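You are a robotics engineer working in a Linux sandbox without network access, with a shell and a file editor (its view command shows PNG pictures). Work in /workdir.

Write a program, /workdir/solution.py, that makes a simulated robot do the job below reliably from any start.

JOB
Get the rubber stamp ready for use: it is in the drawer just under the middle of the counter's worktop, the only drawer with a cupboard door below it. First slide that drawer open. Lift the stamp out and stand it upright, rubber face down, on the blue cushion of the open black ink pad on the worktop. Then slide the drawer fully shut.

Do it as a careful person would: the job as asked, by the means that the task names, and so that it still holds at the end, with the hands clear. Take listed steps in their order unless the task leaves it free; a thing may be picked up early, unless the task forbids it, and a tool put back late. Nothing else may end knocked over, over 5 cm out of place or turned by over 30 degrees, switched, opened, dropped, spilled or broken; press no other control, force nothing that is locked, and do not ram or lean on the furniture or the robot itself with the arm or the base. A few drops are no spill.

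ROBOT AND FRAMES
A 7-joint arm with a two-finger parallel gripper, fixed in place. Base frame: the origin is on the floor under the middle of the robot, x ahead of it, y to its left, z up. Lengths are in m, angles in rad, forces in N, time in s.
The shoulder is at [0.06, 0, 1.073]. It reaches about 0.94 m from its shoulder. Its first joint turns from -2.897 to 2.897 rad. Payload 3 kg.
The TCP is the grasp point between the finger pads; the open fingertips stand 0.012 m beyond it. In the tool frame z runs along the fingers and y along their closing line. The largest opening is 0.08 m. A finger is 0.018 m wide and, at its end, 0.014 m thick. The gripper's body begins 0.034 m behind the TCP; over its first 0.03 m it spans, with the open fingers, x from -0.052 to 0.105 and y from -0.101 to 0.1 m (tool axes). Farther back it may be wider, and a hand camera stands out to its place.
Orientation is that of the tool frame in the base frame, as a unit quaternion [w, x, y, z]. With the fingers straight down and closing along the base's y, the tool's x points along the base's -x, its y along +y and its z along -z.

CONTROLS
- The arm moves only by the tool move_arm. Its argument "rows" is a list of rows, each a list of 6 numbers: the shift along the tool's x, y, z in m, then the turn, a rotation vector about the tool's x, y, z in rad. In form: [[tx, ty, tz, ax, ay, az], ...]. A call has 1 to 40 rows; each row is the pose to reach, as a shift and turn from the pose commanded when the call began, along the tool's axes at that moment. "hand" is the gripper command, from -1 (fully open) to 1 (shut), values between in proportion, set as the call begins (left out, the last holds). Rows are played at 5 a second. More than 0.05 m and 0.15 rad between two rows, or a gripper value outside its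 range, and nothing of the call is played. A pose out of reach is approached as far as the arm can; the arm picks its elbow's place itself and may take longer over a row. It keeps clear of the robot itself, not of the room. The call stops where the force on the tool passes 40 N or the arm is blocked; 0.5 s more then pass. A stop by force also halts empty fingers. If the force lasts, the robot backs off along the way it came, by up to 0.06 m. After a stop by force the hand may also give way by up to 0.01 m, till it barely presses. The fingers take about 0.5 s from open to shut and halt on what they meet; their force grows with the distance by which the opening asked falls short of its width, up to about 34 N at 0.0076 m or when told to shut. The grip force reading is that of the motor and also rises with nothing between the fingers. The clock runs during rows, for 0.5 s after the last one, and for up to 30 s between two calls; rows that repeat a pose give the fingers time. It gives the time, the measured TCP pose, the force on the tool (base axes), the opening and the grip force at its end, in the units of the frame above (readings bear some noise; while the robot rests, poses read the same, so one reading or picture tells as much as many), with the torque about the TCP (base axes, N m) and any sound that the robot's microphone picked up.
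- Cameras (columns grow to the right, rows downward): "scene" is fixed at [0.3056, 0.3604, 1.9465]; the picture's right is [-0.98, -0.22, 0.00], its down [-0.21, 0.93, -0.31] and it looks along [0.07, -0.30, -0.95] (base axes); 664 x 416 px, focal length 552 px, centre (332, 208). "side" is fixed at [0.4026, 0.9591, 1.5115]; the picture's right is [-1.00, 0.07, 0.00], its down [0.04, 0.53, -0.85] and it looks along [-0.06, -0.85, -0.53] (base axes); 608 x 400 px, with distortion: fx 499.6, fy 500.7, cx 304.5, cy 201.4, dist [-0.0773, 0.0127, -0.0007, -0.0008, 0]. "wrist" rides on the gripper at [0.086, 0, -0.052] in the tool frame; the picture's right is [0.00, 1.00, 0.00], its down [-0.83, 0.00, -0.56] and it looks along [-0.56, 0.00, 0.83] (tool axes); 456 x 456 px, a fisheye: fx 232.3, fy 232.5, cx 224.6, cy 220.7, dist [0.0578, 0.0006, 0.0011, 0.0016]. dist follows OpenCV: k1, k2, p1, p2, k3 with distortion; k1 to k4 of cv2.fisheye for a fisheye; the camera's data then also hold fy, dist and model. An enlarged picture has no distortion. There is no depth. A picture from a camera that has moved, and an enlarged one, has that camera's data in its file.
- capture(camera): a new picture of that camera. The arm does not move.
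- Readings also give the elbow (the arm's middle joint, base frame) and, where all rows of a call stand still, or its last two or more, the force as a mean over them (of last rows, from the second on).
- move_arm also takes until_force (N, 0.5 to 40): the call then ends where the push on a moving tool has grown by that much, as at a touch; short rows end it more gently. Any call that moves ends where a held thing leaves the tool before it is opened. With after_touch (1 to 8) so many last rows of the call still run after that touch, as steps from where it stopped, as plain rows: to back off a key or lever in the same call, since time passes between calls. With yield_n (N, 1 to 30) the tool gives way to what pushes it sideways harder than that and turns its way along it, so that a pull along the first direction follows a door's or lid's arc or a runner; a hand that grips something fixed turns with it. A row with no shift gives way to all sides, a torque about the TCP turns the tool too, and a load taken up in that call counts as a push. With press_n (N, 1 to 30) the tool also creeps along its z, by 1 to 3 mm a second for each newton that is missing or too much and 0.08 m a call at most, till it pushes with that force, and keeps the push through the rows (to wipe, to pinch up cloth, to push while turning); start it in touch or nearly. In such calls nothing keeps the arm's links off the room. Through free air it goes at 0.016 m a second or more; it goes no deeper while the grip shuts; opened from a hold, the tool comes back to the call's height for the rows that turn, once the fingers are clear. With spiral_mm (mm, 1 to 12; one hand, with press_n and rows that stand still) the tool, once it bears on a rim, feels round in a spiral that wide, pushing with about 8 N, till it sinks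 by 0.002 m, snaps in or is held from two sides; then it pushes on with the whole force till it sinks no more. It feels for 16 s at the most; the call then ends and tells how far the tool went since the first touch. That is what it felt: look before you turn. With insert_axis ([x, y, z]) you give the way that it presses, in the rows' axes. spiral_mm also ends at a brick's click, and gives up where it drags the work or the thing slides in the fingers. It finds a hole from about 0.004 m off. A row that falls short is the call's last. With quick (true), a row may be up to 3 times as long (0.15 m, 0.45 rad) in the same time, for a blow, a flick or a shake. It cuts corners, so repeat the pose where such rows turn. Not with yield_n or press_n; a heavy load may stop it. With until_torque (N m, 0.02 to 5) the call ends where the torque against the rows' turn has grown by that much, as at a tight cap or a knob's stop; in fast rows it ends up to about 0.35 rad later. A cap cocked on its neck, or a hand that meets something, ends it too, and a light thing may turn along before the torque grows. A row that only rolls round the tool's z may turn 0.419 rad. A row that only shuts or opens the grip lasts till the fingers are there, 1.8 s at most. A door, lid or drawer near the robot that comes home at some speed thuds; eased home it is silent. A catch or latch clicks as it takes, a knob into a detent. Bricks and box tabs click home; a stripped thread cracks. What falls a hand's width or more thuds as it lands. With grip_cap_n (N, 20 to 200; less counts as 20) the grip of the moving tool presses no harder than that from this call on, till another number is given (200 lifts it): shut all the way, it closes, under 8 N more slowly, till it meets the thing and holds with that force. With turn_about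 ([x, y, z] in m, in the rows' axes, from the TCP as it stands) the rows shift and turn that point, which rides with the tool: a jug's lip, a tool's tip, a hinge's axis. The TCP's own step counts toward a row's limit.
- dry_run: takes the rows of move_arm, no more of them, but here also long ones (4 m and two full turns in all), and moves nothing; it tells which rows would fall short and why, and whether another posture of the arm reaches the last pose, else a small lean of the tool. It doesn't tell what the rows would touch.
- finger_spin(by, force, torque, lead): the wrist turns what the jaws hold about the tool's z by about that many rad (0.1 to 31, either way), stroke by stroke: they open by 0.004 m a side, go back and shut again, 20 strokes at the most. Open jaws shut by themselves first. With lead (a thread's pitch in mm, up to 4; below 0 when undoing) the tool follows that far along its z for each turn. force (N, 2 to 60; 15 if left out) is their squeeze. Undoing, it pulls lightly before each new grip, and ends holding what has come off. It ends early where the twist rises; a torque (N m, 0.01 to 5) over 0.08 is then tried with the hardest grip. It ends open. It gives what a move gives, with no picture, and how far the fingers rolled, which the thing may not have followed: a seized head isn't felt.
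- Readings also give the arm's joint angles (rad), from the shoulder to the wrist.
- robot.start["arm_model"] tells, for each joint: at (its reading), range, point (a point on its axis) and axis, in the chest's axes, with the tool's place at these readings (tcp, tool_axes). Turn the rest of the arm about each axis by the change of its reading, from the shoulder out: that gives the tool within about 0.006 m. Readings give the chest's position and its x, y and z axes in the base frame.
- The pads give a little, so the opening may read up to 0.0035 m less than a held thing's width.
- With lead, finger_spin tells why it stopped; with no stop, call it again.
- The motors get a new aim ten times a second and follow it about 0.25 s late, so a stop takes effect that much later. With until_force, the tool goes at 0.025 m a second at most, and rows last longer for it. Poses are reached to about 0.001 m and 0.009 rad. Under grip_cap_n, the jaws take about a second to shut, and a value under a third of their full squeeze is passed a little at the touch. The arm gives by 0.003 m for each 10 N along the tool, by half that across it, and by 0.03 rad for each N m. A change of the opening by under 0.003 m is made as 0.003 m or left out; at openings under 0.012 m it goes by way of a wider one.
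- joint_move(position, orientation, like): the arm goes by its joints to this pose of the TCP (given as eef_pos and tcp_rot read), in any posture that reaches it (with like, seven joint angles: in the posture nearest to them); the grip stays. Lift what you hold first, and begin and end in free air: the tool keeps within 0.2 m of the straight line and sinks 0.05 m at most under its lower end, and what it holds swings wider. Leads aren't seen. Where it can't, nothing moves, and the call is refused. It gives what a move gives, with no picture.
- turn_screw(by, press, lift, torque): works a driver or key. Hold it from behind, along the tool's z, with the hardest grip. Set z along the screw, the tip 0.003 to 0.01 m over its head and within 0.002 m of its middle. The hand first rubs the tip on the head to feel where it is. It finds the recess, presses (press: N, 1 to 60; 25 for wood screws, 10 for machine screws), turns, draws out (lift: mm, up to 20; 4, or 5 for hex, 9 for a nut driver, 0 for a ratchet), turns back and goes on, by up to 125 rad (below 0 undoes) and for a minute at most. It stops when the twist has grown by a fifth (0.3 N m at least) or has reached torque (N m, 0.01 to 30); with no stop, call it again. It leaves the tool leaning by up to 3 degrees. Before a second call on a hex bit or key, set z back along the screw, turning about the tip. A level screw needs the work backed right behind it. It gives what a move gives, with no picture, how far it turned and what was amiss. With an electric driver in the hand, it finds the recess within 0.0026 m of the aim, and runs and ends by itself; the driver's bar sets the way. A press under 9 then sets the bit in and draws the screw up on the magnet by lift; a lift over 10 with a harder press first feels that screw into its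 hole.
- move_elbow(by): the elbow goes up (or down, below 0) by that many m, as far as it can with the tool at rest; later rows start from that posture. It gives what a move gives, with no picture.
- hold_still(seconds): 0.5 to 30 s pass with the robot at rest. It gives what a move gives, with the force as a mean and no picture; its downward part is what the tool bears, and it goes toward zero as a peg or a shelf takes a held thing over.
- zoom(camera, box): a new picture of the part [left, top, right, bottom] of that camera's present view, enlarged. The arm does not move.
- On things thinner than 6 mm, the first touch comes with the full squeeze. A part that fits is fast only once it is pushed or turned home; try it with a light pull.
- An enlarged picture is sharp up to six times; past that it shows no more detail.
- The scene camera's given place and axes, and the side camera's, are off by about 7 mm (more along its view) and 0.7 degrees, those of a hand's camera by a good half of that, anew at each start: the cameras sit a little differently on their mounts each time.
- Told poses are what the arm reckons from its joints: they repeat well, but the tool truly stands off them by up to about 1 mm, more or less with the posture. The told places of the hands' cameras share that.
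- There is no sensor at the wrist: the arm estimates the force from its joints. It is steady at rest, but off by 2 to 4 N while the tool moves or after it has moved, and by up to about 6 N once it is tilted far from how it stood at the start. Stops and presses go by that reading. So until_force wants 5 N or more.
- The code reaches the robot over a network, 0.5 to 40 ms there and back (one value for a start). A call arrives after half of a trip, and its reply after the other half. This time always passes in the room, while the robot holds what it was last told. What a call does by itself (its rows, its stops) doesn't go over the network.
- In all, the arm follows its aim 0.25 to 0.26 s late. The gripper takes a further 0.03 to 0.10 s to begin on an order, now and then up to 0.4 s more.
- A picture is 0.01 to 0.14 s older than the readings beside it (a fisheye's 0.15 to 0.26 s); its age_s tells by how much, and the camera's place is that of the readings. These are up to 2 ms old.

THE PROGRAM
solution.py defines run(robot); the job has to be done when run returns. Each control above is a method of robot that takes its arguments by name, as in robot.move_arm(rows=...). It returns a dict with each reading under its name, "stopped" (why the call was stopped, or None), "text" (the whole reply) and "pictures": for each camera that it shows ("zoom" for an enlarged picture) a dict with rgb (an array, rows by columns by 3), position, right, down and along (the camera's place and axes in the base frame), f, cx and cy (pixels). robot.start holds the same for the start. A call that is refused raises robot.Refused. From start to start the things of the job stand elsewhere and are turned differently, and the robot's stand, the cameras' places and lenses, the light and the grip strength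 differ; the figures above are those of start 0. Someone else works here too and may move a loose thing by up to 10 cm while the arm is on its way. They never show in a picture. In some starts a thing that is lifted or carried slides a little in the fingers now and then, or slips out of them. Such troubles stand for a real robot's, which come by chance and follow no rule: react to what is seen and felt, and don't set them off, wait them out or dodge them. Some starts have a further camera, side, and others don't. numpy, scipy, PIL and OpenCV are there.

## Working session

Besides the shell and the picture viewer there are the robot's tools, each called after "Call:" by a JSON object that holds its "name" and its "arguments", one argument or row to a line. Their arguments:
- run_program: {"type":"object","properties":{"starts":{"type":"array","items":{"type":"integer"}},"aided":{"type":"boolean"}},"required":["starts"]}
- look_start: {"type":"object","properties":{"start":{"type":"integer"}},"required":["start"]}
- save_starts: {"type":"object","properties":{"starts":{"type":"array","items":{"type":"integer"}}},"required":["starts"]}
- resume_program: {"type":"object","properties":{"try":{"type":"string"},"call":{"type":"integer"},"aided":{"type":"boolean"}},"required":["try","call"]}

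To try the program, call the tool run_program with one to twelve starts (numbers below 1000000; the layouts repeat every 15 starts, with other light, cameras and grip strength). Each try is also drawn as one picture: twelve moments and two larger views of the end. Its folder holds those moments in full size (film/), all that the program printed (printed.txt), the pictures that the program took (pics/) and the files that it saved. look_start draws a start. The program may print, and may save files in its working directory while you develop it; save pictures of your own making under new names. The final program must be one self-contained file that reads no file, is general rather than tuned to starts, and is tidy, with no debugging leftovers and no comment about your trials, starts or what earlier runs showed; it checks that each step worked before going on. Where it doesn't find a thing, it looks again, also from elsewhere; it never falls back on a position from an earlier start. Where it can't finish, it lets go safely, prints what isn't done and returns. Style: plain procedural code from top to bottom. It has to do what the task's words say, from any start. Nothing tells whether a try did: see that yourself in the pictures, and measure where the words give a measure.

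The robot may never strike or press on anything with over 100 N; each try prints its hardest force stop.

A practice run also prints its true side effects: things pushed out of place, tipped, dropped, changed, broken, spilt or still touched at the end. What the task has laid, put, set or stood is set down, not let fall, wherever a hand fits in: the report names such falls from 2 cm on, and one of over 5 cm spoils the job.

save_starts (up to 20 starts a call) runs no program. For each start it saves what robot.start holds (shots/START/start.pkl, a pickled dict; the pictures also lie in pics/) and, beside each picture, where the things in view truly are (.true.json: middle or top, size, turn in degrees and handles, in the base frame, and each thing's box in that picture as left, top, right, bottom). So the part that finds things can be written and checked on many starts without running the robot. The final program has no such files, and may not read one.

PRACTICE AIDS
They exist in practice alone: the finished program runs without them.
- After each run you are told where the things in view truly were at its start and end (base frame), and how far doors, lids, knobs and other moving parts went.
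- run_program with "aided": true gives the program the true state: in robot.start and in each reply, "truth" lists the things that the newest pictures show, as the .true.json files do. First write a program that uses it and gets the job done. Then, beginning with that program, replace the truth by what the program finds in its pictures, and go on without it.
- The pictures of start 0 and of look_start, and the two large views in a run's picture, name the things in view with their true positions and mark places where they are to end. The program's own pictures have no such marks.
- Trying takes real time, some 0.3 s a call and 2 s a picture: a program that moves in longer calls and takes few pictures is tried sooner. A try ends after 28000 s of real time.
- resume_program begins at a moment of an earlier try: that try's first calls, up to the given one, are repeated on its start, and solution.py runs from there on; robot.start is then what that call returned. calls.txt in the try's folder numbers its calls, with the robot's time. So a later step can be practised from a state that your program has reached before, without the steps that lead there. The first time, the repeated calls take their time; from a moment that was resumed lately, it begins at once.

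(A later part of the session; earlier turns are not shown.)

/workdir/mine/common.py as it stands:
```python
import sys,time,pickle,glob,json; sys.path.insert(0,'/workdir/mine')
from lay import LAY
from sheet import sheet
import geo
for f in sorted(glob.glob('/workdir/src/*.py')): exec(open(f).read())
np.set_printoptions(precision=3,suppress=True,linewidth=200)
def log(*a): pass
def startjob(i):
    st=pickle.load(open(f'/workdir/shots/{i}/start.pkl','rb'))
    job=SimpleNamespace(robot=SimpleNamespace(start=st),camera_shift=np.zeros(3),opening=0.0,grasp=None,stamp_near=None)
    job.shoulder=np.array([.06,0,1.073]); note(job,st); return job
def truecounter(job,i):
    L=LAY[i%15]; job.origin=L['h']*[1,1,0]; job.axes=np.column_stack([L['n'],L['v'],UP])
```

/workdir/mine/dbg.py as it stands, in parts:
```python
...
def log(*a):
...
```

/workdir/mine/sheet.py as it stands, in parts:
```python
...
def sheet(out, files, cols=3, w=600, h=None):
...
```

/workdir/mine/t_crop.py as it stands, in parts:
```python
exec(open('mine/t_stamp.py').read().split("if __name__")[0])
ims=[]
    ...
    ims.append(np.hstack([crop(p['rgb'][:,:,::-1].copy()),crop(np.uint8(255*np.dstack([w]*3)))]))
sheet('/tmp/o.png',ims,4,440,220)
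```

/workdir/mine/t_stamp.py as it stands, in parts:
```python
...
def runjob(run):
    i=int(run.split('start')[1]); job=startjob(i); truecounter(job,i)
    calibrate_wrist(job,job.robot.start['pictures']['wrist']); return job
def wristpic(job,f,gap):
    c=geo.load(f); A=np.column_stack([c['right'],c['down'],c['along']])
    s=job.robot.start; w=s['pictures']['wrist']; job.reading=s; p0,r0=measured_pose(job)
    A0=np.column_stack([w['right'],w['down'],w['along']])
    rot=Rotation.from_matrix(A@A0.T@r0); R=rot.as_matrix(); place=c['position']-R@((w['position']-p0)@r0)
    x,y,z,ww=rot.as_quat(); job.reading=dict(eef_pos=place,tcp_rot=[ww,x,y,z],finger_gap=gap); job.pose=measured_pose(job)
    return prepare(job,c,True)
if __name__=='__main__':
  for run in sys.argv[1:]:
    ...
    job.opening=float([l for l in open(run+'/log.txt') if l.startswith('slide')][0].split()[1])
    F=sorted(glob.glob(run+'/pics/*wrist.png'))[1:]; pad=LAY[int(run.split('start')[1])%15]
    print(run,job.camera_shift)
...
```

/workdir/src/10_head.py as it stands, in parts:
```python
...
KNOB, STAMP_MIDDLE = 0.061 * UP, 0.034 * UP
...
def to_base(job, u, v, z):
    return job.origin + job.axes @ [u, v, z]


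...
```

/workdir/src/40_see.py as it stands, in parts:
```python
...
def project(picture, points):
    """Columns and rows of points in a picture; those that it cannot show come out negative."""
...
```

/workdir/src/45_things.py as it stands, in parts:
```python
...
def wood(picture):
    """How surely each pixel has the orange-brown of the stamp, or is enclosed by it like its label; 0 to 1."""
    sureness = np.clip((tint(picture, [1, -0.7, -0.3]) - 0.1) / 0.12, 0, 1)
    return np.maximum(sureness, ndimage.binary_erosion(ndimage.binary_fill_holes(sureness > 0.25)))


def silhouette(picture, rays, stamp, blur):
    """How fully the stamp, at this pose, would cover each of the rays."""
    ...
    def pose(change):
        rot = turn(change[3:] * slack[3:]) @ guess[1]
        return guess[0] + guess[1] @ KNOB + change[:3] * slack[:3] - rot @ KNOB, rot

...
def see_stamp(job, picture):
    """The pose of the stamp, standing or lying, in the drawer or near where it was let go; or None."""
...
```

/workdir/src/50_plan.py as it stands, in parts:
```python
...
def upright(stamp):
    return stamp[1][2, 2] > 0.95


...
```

Call:
{"name": "run_program", "arguments": {
  "starts": [6,3,24,26,29,30,31,32],
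  "aided": true
}}

```text
start 6: the program ran to its end; ended at 205 s after 104 calls; force stops 0; side effects: none; picture: runs/017_start6/film.png
truly, at the start (base frame, m): left counter cupboard drawer middle [0.876, 0.297, 0.779], slid to 0.0 (shut 0.0, open 0.475); ink pad top [0.688, -0.177, 0.924], turned -53.0 degrees
truly, at the end (base frame, m): left counter cupboard drawer middle [0.876, 0.297, 0.779], slid to 0.0 (shut 0.0, open 0.475); rubber stamp middle [0.689, -0.176, 0.963], turned 128.0 degrees; ink pad top [0.688, -0.177, 0.924], turned -53.0 degrees; kitchen scale tare button middle [0.742, 0.195, 0.929], slid to -0.0 (shut 0.0, open 0.002); kitchen scale middle [0.828, 0.25, 0.919], turned -90.0 degrees; scoop middle [0.778, 0.58, 0.931], turned -90.0 degrees
truly, parts that move: left counter cupboard drawer slides from 0 (shut) to 475 (open) mm: 0 at the start, 0 to 463.5 on the way, 0 at the end; kitchen scale tare button slides from 0 (shut) to 2 (open) mm: -0 at the start, -0 to -0 on the way, -0 at the end; left counter cupboard door turns from 0 (shut) to 94 (open) degrees: 0 at the start, 0 to 0 on the way, 0 at the end; cash box key turns from 0 (shut) to 90 (open) degrees: 0 at the start, 0 to 0 on the way, 0 at the end; cash box lid turns from 0 (shut) to 105 (open) degrees: -0 at the start, -0 to -0 on the way, -0 at the end
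Trying again: stopped in row 40: the held thing left the tool; the commanded pose is now the measured one
Trying again: stopped in row 4: the held thing left the tool; the commanded pose is now the measured one
The stamp stands on the cushion and the drawer is shut.

start 3: the program ran to its end; ended at 167 s after 94 calls; force stops 0; side effects: none; picture: runs/017_start3/film.png
truly, at the start (base frame, m): left counter cupboard drawer middle [0.826, 0.448, 0.779], slid to 0.0 (shut 0.0, open 0.475); ink pad top [0.754, 0.004, 0.924], turned -179.0 degrees; kitchen scale tare button middle [0.692, 0.345, 0.929], slid to -0.0 (shut 0.0, open 0.002)
truly, at the end (base frame, m): left counter cupboard drawer middle [0.826, 0.448, 0.779], slid to 0.0 (shut 0.0, open 0.475); rubber stamp middle [0.754, 0.006, 0.963], turned -179.0 degrees; ink pad top [0.754, 0.004, 0.924], turned -179.0 degrees; kitchen scale tare button middle [0.692, 0.345, 0.929], slid to -0.0 (shut 0.0, open 0.002); kitchen scale middle [0.778, 0.4, 0.919], turned -90.0 degrees; scoop middle [0.728, 0.73, 0.931], turned -90.0 degrees
truly, parts that move: left counter cupboard drawer slides from 0 (shut) to 475 (open) mm: 0 at the start, 0 to 447.9 on the way, 0 at the end; kitchen scale tare button slides from 0 (shut) to 2 (open) mm: -0 at the start, -0 to -0 on the way, -0 at the end; left counter cupboard door turns from 0 (shut) to 94 (open) degrees: 0 at the start, 0 to 0 on the way, 0 at the end; cash box key turns from 0 (shut) to 90 (open) degrees: 0 at the start, 0 to 0 on the way, 0 at the end; cash box lid turns from 0 (shut) to 105 (open) degrees: -0 at the start, -0 to -0 on the way, -0 at the end
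Stopped: the arm fell short of a pose. Not done: shut the drawer.

start 24: the program ran to its end; ended at 170 s after 100 calls; force stops 0; side effects: none; picture: runs/017_start24/film.png
truly, at the start (base frame, m): left counter cupboard drawer middle [0.55, 0.759, 0.779], slid to 0.0 (shut 0.0, open 0.475); ink pad top [0.672, 0.421, 0.924], turned 174.0 degrees
truly, at the end (base frame, m): left counter cupboard drawer middle [0.55, 0.759, 0.779], slid to 0.0 (shut 0.0, open 0.475); rubber stamp middle [0.672, 0.42, 0.963], turned -5.0 degrees; ink pad top [0.672, 0.421, 0.924], turned 174.0 degrees; kitchen scale tare button middle [0.528, 0.592, 0.929], slid to -0.0 (shut 0.0, open 0.002); kitchen scale middle [0.55, 0.692, 0.919], turned -45.0 degrees; scoop middle [0.281, 0.89, 0.931], turned -45.0 degrees; ink pad middle [0.669, 0.385, 0.918], turned 174.0 degrees
truly, parts that move: left counter cupboard drawer slides from 0 (shut) to 475 (open) mm: 0 at the start, 0 to 440.7 on the way, 0 at the end; kitchen scale tare button slides from 0 (shut) to 2 (open) mm: -0 at the start, -0 to -0 on the way, -0 at the end; left counter cupboard door turns from 0 (shut) to 94 (open) degrees: 0 at the start, 0 to 0 on the way, 0 at the end
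The stamp stands on the cushion and the drawer is shut.

start 26: the program ran to its end; ended at 156 s after 90 calls; force stops 0; side effects: none; picture: runs/017_start26/film.png
truly, at the start (base frame, m): left counter cupboard drawer middle [0.726, 0.448, 0.779], slid to 0.0 (shut 0.0, open 0.475); ink pad top [0.686, 0.162, 0.924], turned 145.0 degrees
truly, at the end (base frame, m): left counter cupboard drawer middle [0.726, 0.448, 0.779], slid to -0.0 (shut 0.0, open 0.475); rubber stamp middle [0.686, 0.16, 0.963], turned -34.0 degrees; ink pad top [0.686, 0.162, 0.924], turned 145.0 degrees; kitchen scale tare button middle [0.592, 0.345, 0.929], slid to -0.0 (shut 0.0, open 0.002); kitchen scale middle [0.678, 0.4, 0.919], turned -90.0 degrees; scoop middle [0.628, 0.73, 0.931], turned -90.0 degrees; ink pad middle [0.665, 0.132, 0.918], turned 145.0 degrees
truly, parts that move: left counter cupboard drawer slides from 0 (shut) to 475 (open) mm: 0 at the start, 0 to 347.2 on the way, -0 at the end; kitchen scale tare button slides from 0 (shut) to 2 (open) mm: -0 at the start, -0 to -0 on the way, -0 at the end; left counter cupboard door turns from 0 (shut) to 94 (open) degrees: 0 at the start, 0 to 0 on the way, 0 at the end; cash box key turns from 0 (shut) to 90 (open) degrees: 0 at the start, 0 to 0 on the way, 0 at the end
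The stamp stands on the cushion and the drawer is shut.

start 29: the program ran to its end; ended at 184 s after 109 calls; force stops 0; side effects: none; picture: runs/017_start29/film.png
truly, at the start (base frame, m): left counter cupboard drawer middle [0.726, 0.547, 0.779], slid to 0.0 (shut 0.0, open 0.475); ink pad top [0.572, 0.307, 0.924], turned 153.0 degrees; ink pad middle [0.555, 0.275, 0.918], turned 153.0 degrees; kitchen scale tare button middle [0.592, 0.445, 0.929], slid to -0.0 (shut 0.0, open 0.002); coin middle [0.578, -0.05, 0.911], turned -80.0 degrees; kitchen scale middle [0.678, 0.5, 0.919], turned -90.0 degrees
truly, at the end (base frame, m): left counter cupboard drawer middle [0.726, 0.547, 0.779], slid to 0.0 (shut 0.0, open 0.475); rubber stamp middle [0.573, 0.307, 0.963], turned -28.0 degrees; ink pad top [0.572, 0.307, 0.924], turned 153.0 degrees; kitchen scale tare button middle [0.592, 0.445, 0.929], slid to -0.0 (shut 0.0, open 0.002); kitchen scale middle [0.678, 0.5, 0.919], turned -90.0 degrees; ink pad middle [0.556, 0.275, 0.918], turned 153.0 degrees; scoop middle [0.628, 0.83, 0.931], turned -90.0 degrees
truly, parts that move: left counter cupboard drawer slides from 0 (shut) to 475 (open) mm: 0 at the start, 0 to 461.8 on the way, 0 at the end; kitchen scale tare button slides from 0 (shut) to 2 (open) mm: -0 at the start, -0 to -0 on the way, -0 at the end; left counter cupboard door turns from 0 (shut) to 94 (open) degrees: 0 at the start, 0 to 0 on the way, 0 at the end
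Trying again: stopped in row 14: the held thing left the tool; the commanded pose is now the measured one
The stamp stands on the cushion and the drawer is shut.

start 30: the program ran to its end; ended at 124 s after 65 calls; force stops 0; side effects: none; picture: runs/017_start30/film.png
truly, at the start (base frame, m): left counter cupboard drawer middle [0.876, 0.297, 0.779], slid to 0.0 (shut 0.0, open 0.475); ink pad top [0.737, -0.053, 0.924], turned -41.0 degrees
truly, at the end (base frame, m): left counter cupboard drawer middle [0.876, 0.297, 0.779], slid to 0.0 (shut 0.0, open 0.475); rubber stamp middle [0.737, -0.052, 0.963], turned -41.0 degrees; ink pad top [0.737, -0.053, 0.924], turned -41.0 degrees; kitchen scale tare button middle [0.742, 0.195, 0.929], slid to -0.0 (shut 0.0, open 0.002); kitchen scale middle [0.828, 0.25, 0.919], turned -90.0 degrees; scoop middle [0.778, 0.58, 0.931], turned -90.0 degrees; ink pad middle [0.761, -0.026, 0.918], turned -41.0 degrees
truly, parts that move: left counter cupboard drawer slides from 0 (shut) to 475 (open) mm: 0 at the start, 0 to 463.8 on the way, 0 at the end; kitchen scale tare button slides from 0 (shut) to 2 (open) mm: -0 at the start, -0 to -0 on the way, -0 at the end; left counter cupboard door turns from 0 (shut) to 94 (open) degrees: 0 at the start, 0 to 0 on the way, 0 at the end; cash box key turns from 0 (shut) to 90 (open) degrees: 0 at the start, 0 to 0 on the way, 0 at the end
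The stamp stands on the cushion and the drawer is shut.

start 31: the program ran to its end; ended at 404 s after 212 calls; force stops 0; side effects: none; picture: runs/017_start31/film.png
truly, at the start (base frame, m): left counter cupboard drawer middle [0.9, -0.126, 0.779], slid to 0.0 (shut 0.0, open 0.475); ink pad top [0.606, -0.173, 0.924], turned -138.0 degrees
truly, at the end (base frame, m): left counter cupboard drawer middle [0.9, -0.126, 0.779], slid to 0.0 (shut 0.0, open 0.475); rubber stamp middle [0.605, -0.173, 0.963], turned -138.0 degrees; ink pad top [0.606, -0.173, 0.924], turned -138.0 degrees; kitchen scale tare button middle [0.733, -0.104, 0.929], slid to -0.0 (shut 0.0, open 0.002); kitchen scale middle [0.833, -0.126, 0.919], turned -135.0 degrees; ink pad middle [0.63, -0.2, 0.918], turned -138.0 degrees; scoop middle [1.031, 0.143, 0.931], turned -135.0 degrees
truly, parts that move: left counter cupboard drawer slides from 0 (shut) to 475 (open) mm: 0 at the start, 0 to 463.3 on the way, 0 at the end; kitchen scale tare button slides from 0 (shut) to 2 (open) mm: -0 at the start, -0 to -0 on the way, -0 at the end; left counter cupboard door turns from 0 (shut) to 94 (open) degrees: 0 at the start, 0 to 0 on the way, 0 at the end
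Trying again: stopped in row 20: the held thing left the tool; the commanded pose is now the measured one
Trying again: stopped in row 3: the held thing left the tool; the commanded pose is now the measured one
Trying again: stopped in row 6: the held thing left the tool; the commanded pose is now the measured one
Trying again: stopped in row 1: the held thing left the tool; the commanded pose is now the measured one
The stamp stands on the cushion and the drawer is shut.

start 32: the program ran to its end; ended at 120 s after 66 calls; force stops 0; side effects: none; picture: runs/017_start32/film.png
truly, at the start (base frame, m): left counter cupboard drawer middle [0.726, 0.547, 0.779], slid to 0.0 (shut 0.0, open 0.475); ink pad top [0.736, 0.194, 0.924], turned -141.0 degrees
truly, at the end (base frame, m): left counter cupboard drawer middle [0.726, 0.547, 0.779], slid to 0.0 (shut 0.0, open 0.475); rubber stamp middle [0.734, 0.198, 0.963], turned -140.0 degrees; ink pad top [0.736, 0.194, 0.924], turned -141.0 degrees; kitchen scale tare button middle [0.592, 0.445, 0.929], slid to -0.0 (shut 0.0, open 0.002); kitchen scale middle [0.678, 0.5, 0.919], turned -90.0 degrees; scoop middle [0.628, 0.83, 0.931], turned -90.0 degrees
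truly, parts that move: left counter cupboard drawer slides from 0 (shut) to 475 (open) mm: 0 at the start, 0 to 462.3 on the way, 0 at the end; kitchen scale tare button slides from 0 (shut) to 2 (open) mm: -0 at the start, -0 to -0 on the way, -0 at the end; left counter cupboard door turns from 0 (shut) to 94 (open) degrees: 0 at the start, 0 to 0 on the way, 0 at the end; cash box lid turns from 0 (shut) to 105 (open) degrees: -0 at the start, -0 to -0 on the way, -0 at the end
The stamp stands on the cushion and the drawer is shut.
```

```bash
cd /workdir && cat > mine/lg.sh <<'EOF'
# usage: lg.sh run [from-pattern]
grep -vE '^(jm|  fit|swing|handle|counter|TRUE pad|calib|pull|cushion)' runs/$1/log.txt | sed -E "s/ q=\[[^]]*\]//; s/ \['stopped in row.*//; s/; the commanded pose.*//; s/ \[0.062, 0.032, 0.078\]//; s/ \{\}//; s/  +/ /g" | cut -c1-${2:-170}
EOF
sh mine/lg.sh 017_start3 | tail -12; grep '^go' runs/017_start3/log.txt | tail -4 | cut -c1-600; echo; sh mine/lg.sh 017_start31 | tail -n +9 | grep -vE '^jaws 0.0|^stands|^stamp None' | head -90
```

```text
go [0.131 0.451 0.796] {'until_force': 12} -> t=143.2 [0.1297, 0.4506, 0.7958] F=[-1.9, 7.3, 0.3] gap=0.0452 
jaws 0 {'yield_n': 6} -> t=144.5 [0.1298, 0.4505, 0.7957] F=[-1.9, 7.5, 0.5] gap=0.0112 
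slide 0.0150 -> t=152.9 [0.5605, 0.4512, 0.7958] F=[-2.6, 7.9, 3.5] gap=0.0112 
go [0.594 0.451 0.796] {'until_force': 12} -> t=154.8 [0.5758, 0.4511, 0.7962] F=[8.2, 14.0, 1.5] gap=0.0112 stopped in row 7: the force on the tool changed by as much as
shut 0.0028
go [0.594 0.451 0.796] {'until_force': 28} -> t=157.8 [0.5778, 0.451, 0.796] F=[-25.8, 3.0, 8.4] gap=0.0112 ['heard: click']
shut 0.0008
jaws 0.0450 -> t=160.0 [0.5778, 0.451, 0.796] F=[-2.6, 6.0, 3.0] gap=0.0452 
go [0.478 0.45 0.796] -> t=161.5 [0.4893, 0.4481, 0.7957] F=[-0.6, 5.4, 2.0] gap=0.0452 
jaws 0.0552 -> t=162.6 [0.4893, 0.4481, 0.7956] F=[-0.5, 5.4, 2.2] gap=0.0553 
go [0.449 0.449 0.796] -> t=163.9 [0.4494, 0.4484, 0.7959] F=[-1.9, 6.4, 1.0] gap=0.0553 
go [0.449 0.449 1.07 ] -> t=167.3 [0.4495, 0.4474, 1.0704] F=[0.2, 5.1, 3.0] gap=0.0553 
go [0.594 0.451 0.796] {'until_force': 28} -> t=157.8 [0.5778, 0.451, 0.796] F=[-25.8, 3.0, 8.4] gap=0.0112 q=[1.021, 0.918, -0.089, 1.822, -2.11, 1.292, 1.265]  ['heard: click']
go [0.478 0.45  0.796] {} -> t=161.5 [0.4893, 0.4481, 0.7957] F=[-0.6, 5.4, 2.0] gap=0.0452 q=[1.115, 0.838, -0.023, 2.005, -2.007, 1.424, 1.306]  
go [0.449 0.449 0.796] {} -> t=163.9 [0.4494, 0.4484, 0.7959] F=[-1.9, 6.4, 1.0] gap=0.0553 q=[1.157, 0.812, 0.014, 2.063, -1.953, 1.478, 1.319]  
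go [0.449 0.449 1.07 ] {} -> t=167.3 [0.4495, 0.4474, 1.0704] F=[0.2, 5.1, 3.0] gap=0.0553 q=[1.11, 0.127, 0.03, 2.3, -1.894, 1.302, 0.897]  

stamp [0.623 0.233 0.82 ] [0.001 0. 1. ] -129.6940 0.9561
TRUE round [0.621, 0.234, 0.798] [[0.621, 0.234, 0.82]] 50.0000 0 knob in tool [ 32.775 54.249 277.871]
MOVE [ 0.073 -0.244 0.924] 1.0000 0.9948 0.0300 [ 0.27 0.186 0.131 1.833 -0.027 1.124 1.201]
stamp [0.622 0.235 0.82 ] [ 0.001 -0. 1. ] -129.6883 0.9614
go [0.622 0.235 0.864] -> t=66.4 [0.6212, 0.2357, 0.8639] F=[-0.6, -0.5, -0.2] gap=0.0602 
again [-0.846 0.789 -0.02 ] 0.0008 0.9324
go [0.621 0.236 0.864] -> t=67.3 [0.6205, 0.2363, 0.8637] F=[-0.8, -0.7, -0.5] gap=0.0602 
go [0.621 0.236 0.824] {'until_force': 8} -> t=69.6 [0.6204, 0.2364, 0.8242] F=[-0.9, -1.3, -0.3] gap=0.0602 
jaws 0 -> t=70.9 [0.6204, 0.2364, 0.8242] F=[-0.8, -1.4, -0.3] gap=0.0297 
TRUE gripped [0.622, 0.235, 0.799] [[0.622, 0.235, 0.82]] 51.0000 0 knob in tool [-1.439 0.226 3.991]
go [0.621 0.236 0.864] -> t=72.0 [0.6201, 0.2361, 0.8642] F=[-1.0, -0.8, -1.1] gap=0.0297 
carry 0 [1. 1. 1. 1. 1. 1. 1. 1. 1.]
go [ 0.604 -0.172 1.011] -> t=76.5 [0.6984, 0.029, 1.011] F=[-0.7, 0.2, 0.2] gap=0.0 stopped in row 20: the held thing left the tool
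go [0.698 0.029 1.051] -> t=78.9 [0.6986, 0.0287, 1.0509] F=[-0.4, -1.1, -1.1] gap=0.0502 
go [0.698 0.029 1.07 ] -> t=79.6 [0.6984, 0.0291, 1.0698] F=[0.0, -0.7, -0.4] gap=0.0502 
stamp [0.652 0.038 0.775] [-0.528 -0.849 0.002] -31.8453 0.8301
TRUE round [0.665, 0.056, 0.775] [[0.653, 0.038, 0.775]] 148.0000 89 knob in tool [ 36.481 -27.215 295.139]
MOVE [-0.168 0.033 0.775] 0.0017 0.7215 0.0170 [ 0.277 0.058 -0.069 2.056 -0.237 0.852 0.906]
stamp [0.654 0.038 0.775] [-0.53 -0.848 0. ] -31.9824 0.8266
go [0.653 0.098 0.821] -> t=118.0 [0.6527, 0.0977, 0.8218] F=[-1.4, -1.1, 0.8] gap=0.0373 
again [-2.138 1.875 0.109] 0.0190 0.8421
go [0.652 0.1 0.821] -> t=119.1 [0.6518, 0.0997, 0.8209] F=[-0.8, -1.1, 0.5] gap=0.0373 
go [0.661 0.095 0.783] {'until_force': 8} -> t=121.4 [0.6602, 0.0943, 0.7827] F=[-0.9, -0.2, -0.1] gap=0.0373 
jaws 0 -> t=122.7 [0.6601, 0.0943, 0.7827] F=[-0.9, 0.0, 0.2] gap=0.017 
TRUE gripped [0.663, 0.055, 0.775] [[0.651, 0.036, 0.775]] 147.0000 89 knob in tool [-20.878 -54.6 13.753]
go [0.652 0.1 0.821] -> t=124.0 [0.6514, 0.0998, 0.8216] F=[-1.1, -1.2, -0.7] gap=0.0 stopped in row 3: the held thing left the tool
go [0.643 0.105 0.86 ] -> t=126.4 [0.6426, 0.1053, 0.8603] F=[-1.0, -2.3, -0.6] gap=0.037 
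go [0.643 0.105 1.07 ] -> t=129.2 [0.6423, 0.1059, 1.0696] F=[-1.6, -1.5, -0.6] gap=0.037 
stamp [0.638 0.057 0.775] [-0.651 -0.759 0.002] -40.6264 0.8404
TRUE round [0.653, 0.074, 0.775] [[0.639, 0.057, 0.775]] 140.0000 89 knob in tool [ 53.301 -42.54 291.089]
MOVE [-0.163 0.034 0.775] 0.0017 0.7995 0.0170 [ 0.268 0.172 -0.091 1.851 0.016 1.121 0.881]
stamp [0.638 0.057 0.775] [-0.648 -0.762 0. ] -40.3664 0.8295
go [0.654 0.11 0.823] -> t=167.2 [0.6543, 0.1112, 0.823] F=[0.7, -0.3, -0.5] gap=0.037 
again [2.714 1.747 0.096] 0.0078 0.8142
go [0.657 0.112 0.823] -> t=168.0 [0.6568, 0.112, 0.8222] F=[-0.1, -0.3, -1.9] gap=0.037 
go [0.657 0.112 0.783] {'until_force': 8} -> t=170.3 [0.6566, 0.1124, 0.7829] F=[0.7, -0.2, -1.4] gap=0.037 
jaws 0 -> t=171.7 [0.6565, 0.1124, 0.7828] F=[0.6, -0.1, -1.3] gap=0.0165 
TRUE gripped [0.653, 0.074, 0.775] [[0.639, 0.058, 0.775]] 139.0000 89 knob in tool [-21.762 -52.34 7.924]
go [0.657 0.112 0.823] -> t=172.8 [0.6564, 0.1123, 0.823] F=[-0.4, 0.1, -1.0] gap=0.0165 
carry 0 [1. 1. 1. 1. 1. 1. 1. 1. 1.]
go [0.612 0.197 0.805] -> t=175.5 [0.6117, 0.1982, 0.8048] F=[-1.3, -0.2, -0.6] gap=0.0165 
again [-1.246 3.507 2.07 ] 0.1344 0.7264
go [0.613 0.194 0.795] -> t=176.8 [0.6133, 0.194, 0.7941] F=[-1.2, -0.3, -0.3] gap=0.0165 
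go [0.613 0.194 0.775] {'until_force': 6} -> t=180.4 [0.613, 0.1935, 0.7835] F=[-0.8, 0.1, 0.1] gap=0.0165 stopped in row 15: the force on the tool changed by as much as 
setdown [-0. -0. 0.001]
TRUE down [0.61, 0.155, 0.776] [[0.596, 0.139, 0.775]] 138.0000 93 knob in tool [-22.632 -52.63 7.031]
go [0.608 0.194 0.823] -> t=182.8 [0.6072, 0.1948, 0.8231] F=[0.1, -0.8, -0.9] gap=0.0375 
go [0.608 0.194 1.07 ] -> t=185.9 [0.6061, 0.1927, 1.07] F=[-0.4, -1.6, -1.3] gap=0.0375 
stamp [0.598 0.141 0.775] [-0.643 -0.766 -0. ] -39.9944 0.6568
TRUE round [0.611, 0.156, 0.775] [[0.597, 0.139, 0.775]] 139.0000 89 knob in tool [ 1.311 -69.6 291.797]
MOVE [-0.16 0. 0.759] 1.0000 0.2616 0.0300 [ 0.193 -0.15 0.001 2.352 0.459 0.643 -1.008]
stamp [0.601 0.141 0.775] [-0.657 -0.754 -0.001] -41.0559 0.9214
go [0.589 0.127 0.815] -> t=202.3 [0.5877, 0.1272, 0.8149] F=[0.6, -0.8, -1.1] gap=0.0505 
again [-5.245 -2.05 -0.246] 0.0143 0.9113
go [0.584 0.126 0.815] -> t=203.3 [0.5822, 0.1253, 0.8148] F=[0.4, -0.8, -1.1] gap=0.0505 
go [0.595 0.138 0.778] {'until_force': 8} -> t=205.6 [0.5936, 0.1383, 0.7784] F=[0.1, -1.6, -1.0] gap=0.0505 
jaws 0 -> t=206.9 [0.5935, 0.1383, 0.7785] F=[0.2, -1.5, -0.9] gap=0.03 
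TRUE gripped [0.611, 0.156, 0.775] [[0.596, 0.14, 0.775]] 138.0000 89 knob in tool [-0.669 0.392 4.071]
go [0.584 0.126 0.815] -> t=208.2 [0.5822, 0.1255, 0.8148] F=[-0.1, -2.2, -2.4] gap=0.03 
carry 3 [0.154 0.154 0.154 0.693 0.693 0.693 1. 1. 1. ]
go [0.614 0.169 0.843] -> t=209.7 [0.5976, 0.1453, 0.8896] F=[-0.1, -0.7, -1.1] gap=0.0 stopped in row 6: the held thing left the tool
go [0.587 0.133 0.926] -> t=212.1 [0.5863, 0.1329, 0.9259] F=[0.8, -1.0, -1.3] gap=0.0494 
go [0.587 0.133 1.07 ] -> t=214.2 [0.5866, 0.1324, 1.0697] F=[0.1, -1.7, -0.5] gap=0.0494 
stamp [0.636 0.264 0.775] [ 0.096 0.995 -0.001] 174.4687 0.8973
TRUE round [0.633, 0.244, 0.775] [[0.635, 0.265, 0.775]] 174.0000 89 knob in tool [ 3.245 50.432 322.914]
MOVE [-0.138 -0.026 0.775] -0.0006 0.9910 0.0300 [ 0.538 0.261 -0.12 1.728 0.034 1.154 -1.066]
stamp [0.637 0.266 0.775] [ 0.1 0.995 -0.002] 174.2707 0.8516
go [0.637 0.266 0.819] -> t=252.9 [0.6362, 0.2661, 0.819] F=[0.0, -0.2, -0.2] gap=0.0494 
again [-2.564 -0.488 0.095] 0.0029 0.8714
go [0.634 0.266 0.819] -> t=253.9 [0.6338, 0.2654, 0.8193] F=[0.3, -0.3, 0.3] gap=0.0494 
go [0.634 0.266 0.779] {'until_force': 8} -> t=256.2 [0.6334, 0.2659, 0.7794] F=[0.3, 0.0, -0.7] gap=0.0494 
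jaws 0 -> t=257.5 [0.6334, 0.2656, 0.7794] F=[0.3, -0.4, -0.4] gap=0.03 
TRUE gripped [0.632, 0.243, 0.775] [[0.634, 0.265, 0.775]] 176.0000 89 knob in tool [0.652 0.137 3.93 ]
go [0.634 0.266 0.819] -> t=258.6 [0.6336, 0.2657, 0.8194] F=[0.0, 0.9, -1.4] gap=0.03 
carry 0 [0.991 0.991 0.991 0.991 0.991 0.991 0.991 0.991 0.991]
go [0.616 0.192 0.801] -> t=261.6 [0.6154, 0.1914, 0.8008] F=[-0.4, -0.5, -1.1] gap=0.03 
again [-0.862 -2.732 -1.747] 0.0468 0.9032
go [0.617 0.195 0.793] -> t=262.7 [0.6163, 0.1945, 0.7925] F=[0.1, -0.4, -0.7] gap=0.03 
go [0.617 0.195 0.773] {'until_force': 6} -> t=267.0 [0.6169, 0.1945, 0.7795] F=[0.7, 0.6, 0.0] gap=0.03 stopped in row 19: the force on the tool changed by as much as wa
setdown [-0. -0. -0.001]
TRUE down [0.615, 0.172, 0.775] [[0.617, 0.194, 0.775]] 175.0000 89 knob in tool [ 0.66 -0.207 4.476]
go [0.617 0.193 0.819] -> t=269.4 [0.6163, 0.1929, 0.8192] F=[-0.2, 0.0, -0.5] gap=0.05 
go [0.617 0.193 1.07 ] -> t=272.5 [0.6169, 0.1934, 1.0698] F=[-0.5, -0.3, -1.3] gap=0.05 
stamp [0.618 0.194 0.775] [ 0.091 0.996 -0.002] 174.7968 0.8534
TRUE round [0.615, 0.172, 0.775] [[0.617, 0.194, 0.775]] 175.0000 89 knob in tool [ 10.431 -2.917 294.803]
MOVE [-0.16 0. 0.759] 1.0000 0.1638 0.0300 [ 0.696 0.41 -0.181 1.54 -0.459 1.605 -0.884]
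stamp [0.619 0.19 0.775] [0.086 0.996 0.001] 175.0455 0.8482
go [0.622 0.215 0.81 ] -> t=285.6 [0.6223, 0.2157, 0.8098] F=[-1.0, -0.4, 1.9] gap=0.05 
again [-2.263 5.508 0.06 ] 0.0065 0.8837
go [0.62 0.221 0.81 ] -> t=286.5 [0.6201, 0.2207, 0.81] F=[-0.8, -0.7, 1.9] gap=0.05 
```

```bash
cd /workdir && cat > mine/t_fit.py <<'EOF'
exec(open('mine/t_stamp.py').read().split("if __name__")[0])
import os
def crop(job,p,pose,S=200):
    c,r=project(p,(pose[0]+pose[1]@STAMP_MIDDLE)[None]); d=np.linalg.norm(pose[0]-p['position']); R=max(int(0.055*p['f']/d),8)
    w=np.nan_to_num(wood(p),nan=0.3); s=silhouette(p,p['rays'].reshape(-1,3),pose,0.0003).reshape(w.shape)
    f=lambda im: cv2.resize(cv2.getRectSubPix(im,(2*R,2*R),(float(c[0]),float(r[0]))),(S,S),interpolation=cv2.INTER_CUBIC)
    return np.hstack([f(p['rgb'][:,:,::-1].copy()),f(np.uint8(255*np.dstack([s,w,w])))])
if __name__=='__main__':
  ims=[]
  for run in sys.argv[1:]:
    job=runjob(run); job.opening=0.46; job.stamp_near=to_base(job,0.1,-0.25,0.9)
    for f in sorted(glob.glob(run+'/pics/*wrist.png'))[4:]:
        p=wristpic(job,f,0.05); got=[]; log=lambda *a: got.append(a)
        if p['position'][2]<0.95 and len(ims)%3: continue
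        pose=see_stamp(job,p)
        if pose is not None and not upright(pose) and got[-1][-1] not in [i[0] for i in ims] and all(abs(got[-1][-1]-i[0])>0.004 for i in ims[-1:]):
            im=crop(job,p,pose); cv2.putText(im,'%s %.2f'%(os.path.basename(f)[:3],got[-1][-1]),(2,14),0,0.5,(0,255,255),1); ims.append((got[-1][-1],im))
  sheet('/tmp/o.png',[i[1] for i in ims][:24],4,400,200)
EOF
OMP_NUM_THREADS=1 timeout 500 python mine/t_fit.py runs/017_start31 runs/017_start6 runs/017_start29; for s in 6 29; do sh mine/lg.sh 017_start$s 130 | grep -E '^(MOVE|TRUE round|again|stamp \[)|left the'; echo; done
```

```text
stamp [0.49 0.175 0.82 ] [-0.001 -0.001 1. ] -102.5412 0.9323
TRUE round [0.486, 0.176, 0.798] [[0.486, 0.176, 0.82]] -103.0000 0 knob in tool [ -29.066 -120.598 284.191]
MOVE [ 0.056 -0.473 0.924] 1.0000 0.9160 0.0300 [ 0.423 -0.247 -0.034 2.347 -0.01 1.042 -1.433]
stamp [0.487 0.177 0.82 ] [-0.001 0.001 1. ] -104.8669 0.9532
again [ 0.759 -0.345 -0.031] 0.0161 0.9542
go [ 0.789 -0.027 1.012] -> t=78.7 [0.7874, -0.0282, 1.0108] F=[-0.2, 0.7, 0.8] gap=0.0 stopped in row 40: the held thing left the
stamp [ 0.837 -0.002 0.938] [ 0.856 -0.516 0.039] 58.9147 0.8993
TRUE round [0.816, 0.016, 0.926] [[0.835, 0.005, 0.926]] -120.0000 89 knob in tool [ 14.066 -56.547 143.868]
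MOVE [-0.189 0.017 0.775] 0.0388 0.8357 0.0300 [ 0.358 0.639 -0.461 1.281 0.153 1.049 0.49 ]
stamp [0.834 0.006 0.928] [ 0.864 -0.501 -0.053] 59.8571 0.8848
again [-1.677 0.56 -2.007] 0.1226 0.7720
go [0.493 0.283 0.803] -> t=132.2 [0.8109, 0.0353, 1.012] F=[-0.2, 0.6, -0.6] gap=0.0 stopped in row 4: the held thing left the to
stamp [0.722 0.052 0.938] [-0.933 0.354 0.059] -110.7318 0.9148
TRUE round [0.741, 0.041, 0.926] [[0.721, 0.048, 0.926]] -110.0000 89 knob in tool [111.11 -32.4 117.542]
MOVE [ 0.061 -0.469 0.924] 1.0000 0.3441 0.0300 [ 0.045 0.09 0.052 2.145 -0.78 0.404 -2.036]
stamp [0.722 0.049 0.94 ] [-0.941 0.332 0.06 ] -109.4080 0.8868
again [-0.806 -0.443 -3.86 ] 0.0385 0.8976
again [ 1.933 2.739 -4.551] 0.0504 0.8503
stamp [ 0.691 -0.174 0.986] [0.008 0.001 1. ] -52.3516 0.9451
TRUE round [0.689, -0.176, 0.963] [[0.689, -0.176, 0.985]] 128.0000 0 knob in tool [36.474 0.96 84.609]

stamp [0.266 0.425 0.82 ] [-0. -0.001 1. ] 136.5655 0.9494
TRUE round [0.264, 0.424, 0.798] [[0.264, 0.424, 0.82]] -43.0000 0 knob in tool [ 41.465 -128.284 276.665]
MOVE [ 0.093 -0.243 0.924] 1.0000 0.9501 0.0300 [ 1.1 -0.22 0.018 2.32 0.004 1.042 -0.449]
stamp [0.265 0.427 0.82 ] [-0.001 -0. 1. ] -43.5626 0.9597
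again [ 0.155 0.215 -0.023] 0.0092 0.9285
go [0.57 0.306 1.011] -> t=75.3 [0.3191, 0.5508, 1.002] F=[0.0, -0.7, -1.1] gap=0.0 stopped in row 14: the held thing left the too
stamp [0.239 0.521 0.775] [-0.226 -0.974 0.001] -13.0709 0.8704
TRUE round [0.244, 0.54, 0.775] [[0.239, 0.519, 0.775]] -13.0000 89 knob in tool [ 32.724 79.512 295.067]
MOVE [-0.16 -0. 0.759] 1.0000 0.2241 0.0300 [ 1.047 -0.206 0.189 2.454 0.185 0.462 -0.25 ]
stamp [0.24 0.522 0.775] [-0.229 -0.973 -0. ] -13.2485 0.9045
again [ 1.7 -0.185 0.086] 0.0023 0.9570
again [ 1.889 -1.343 1.086] 0.0070 0.9497
stamp [0.319 0.551 0.82 ] [-0. -0. 1.] -150.4965 0.9596
TRUE round [0.317, 0.551, 0.798] [[0.317, 0.551, 0.82]] 30.0000 0 knob in tool [-210.523 3.922 140.763]
MOVE [ 0.09 -0.239 0.924] 1.0000 0.9503 0.0300 [ 1.152 0.185 -0.021 1.832 0.004 1.124 1.136]
stamp [0.32 0.552 0.82 ] [ 0. -0. 1.] -149.9878 0.9567
again [0.548 0.02 0.051] 0.0023 0.9359
again [-1.379 1.659 -0.971] 0.0108 0.9407
stamp [0.573 0.305 0.985] [-0.009 -0.009 1. ] 151.9729 0.9339
TRUE round [0.573, 0.307, 0.963] [[0.573, 0.307, 0.985]] -28.0000 0 knob in tool [ 2.655 0.771 84.998]
```

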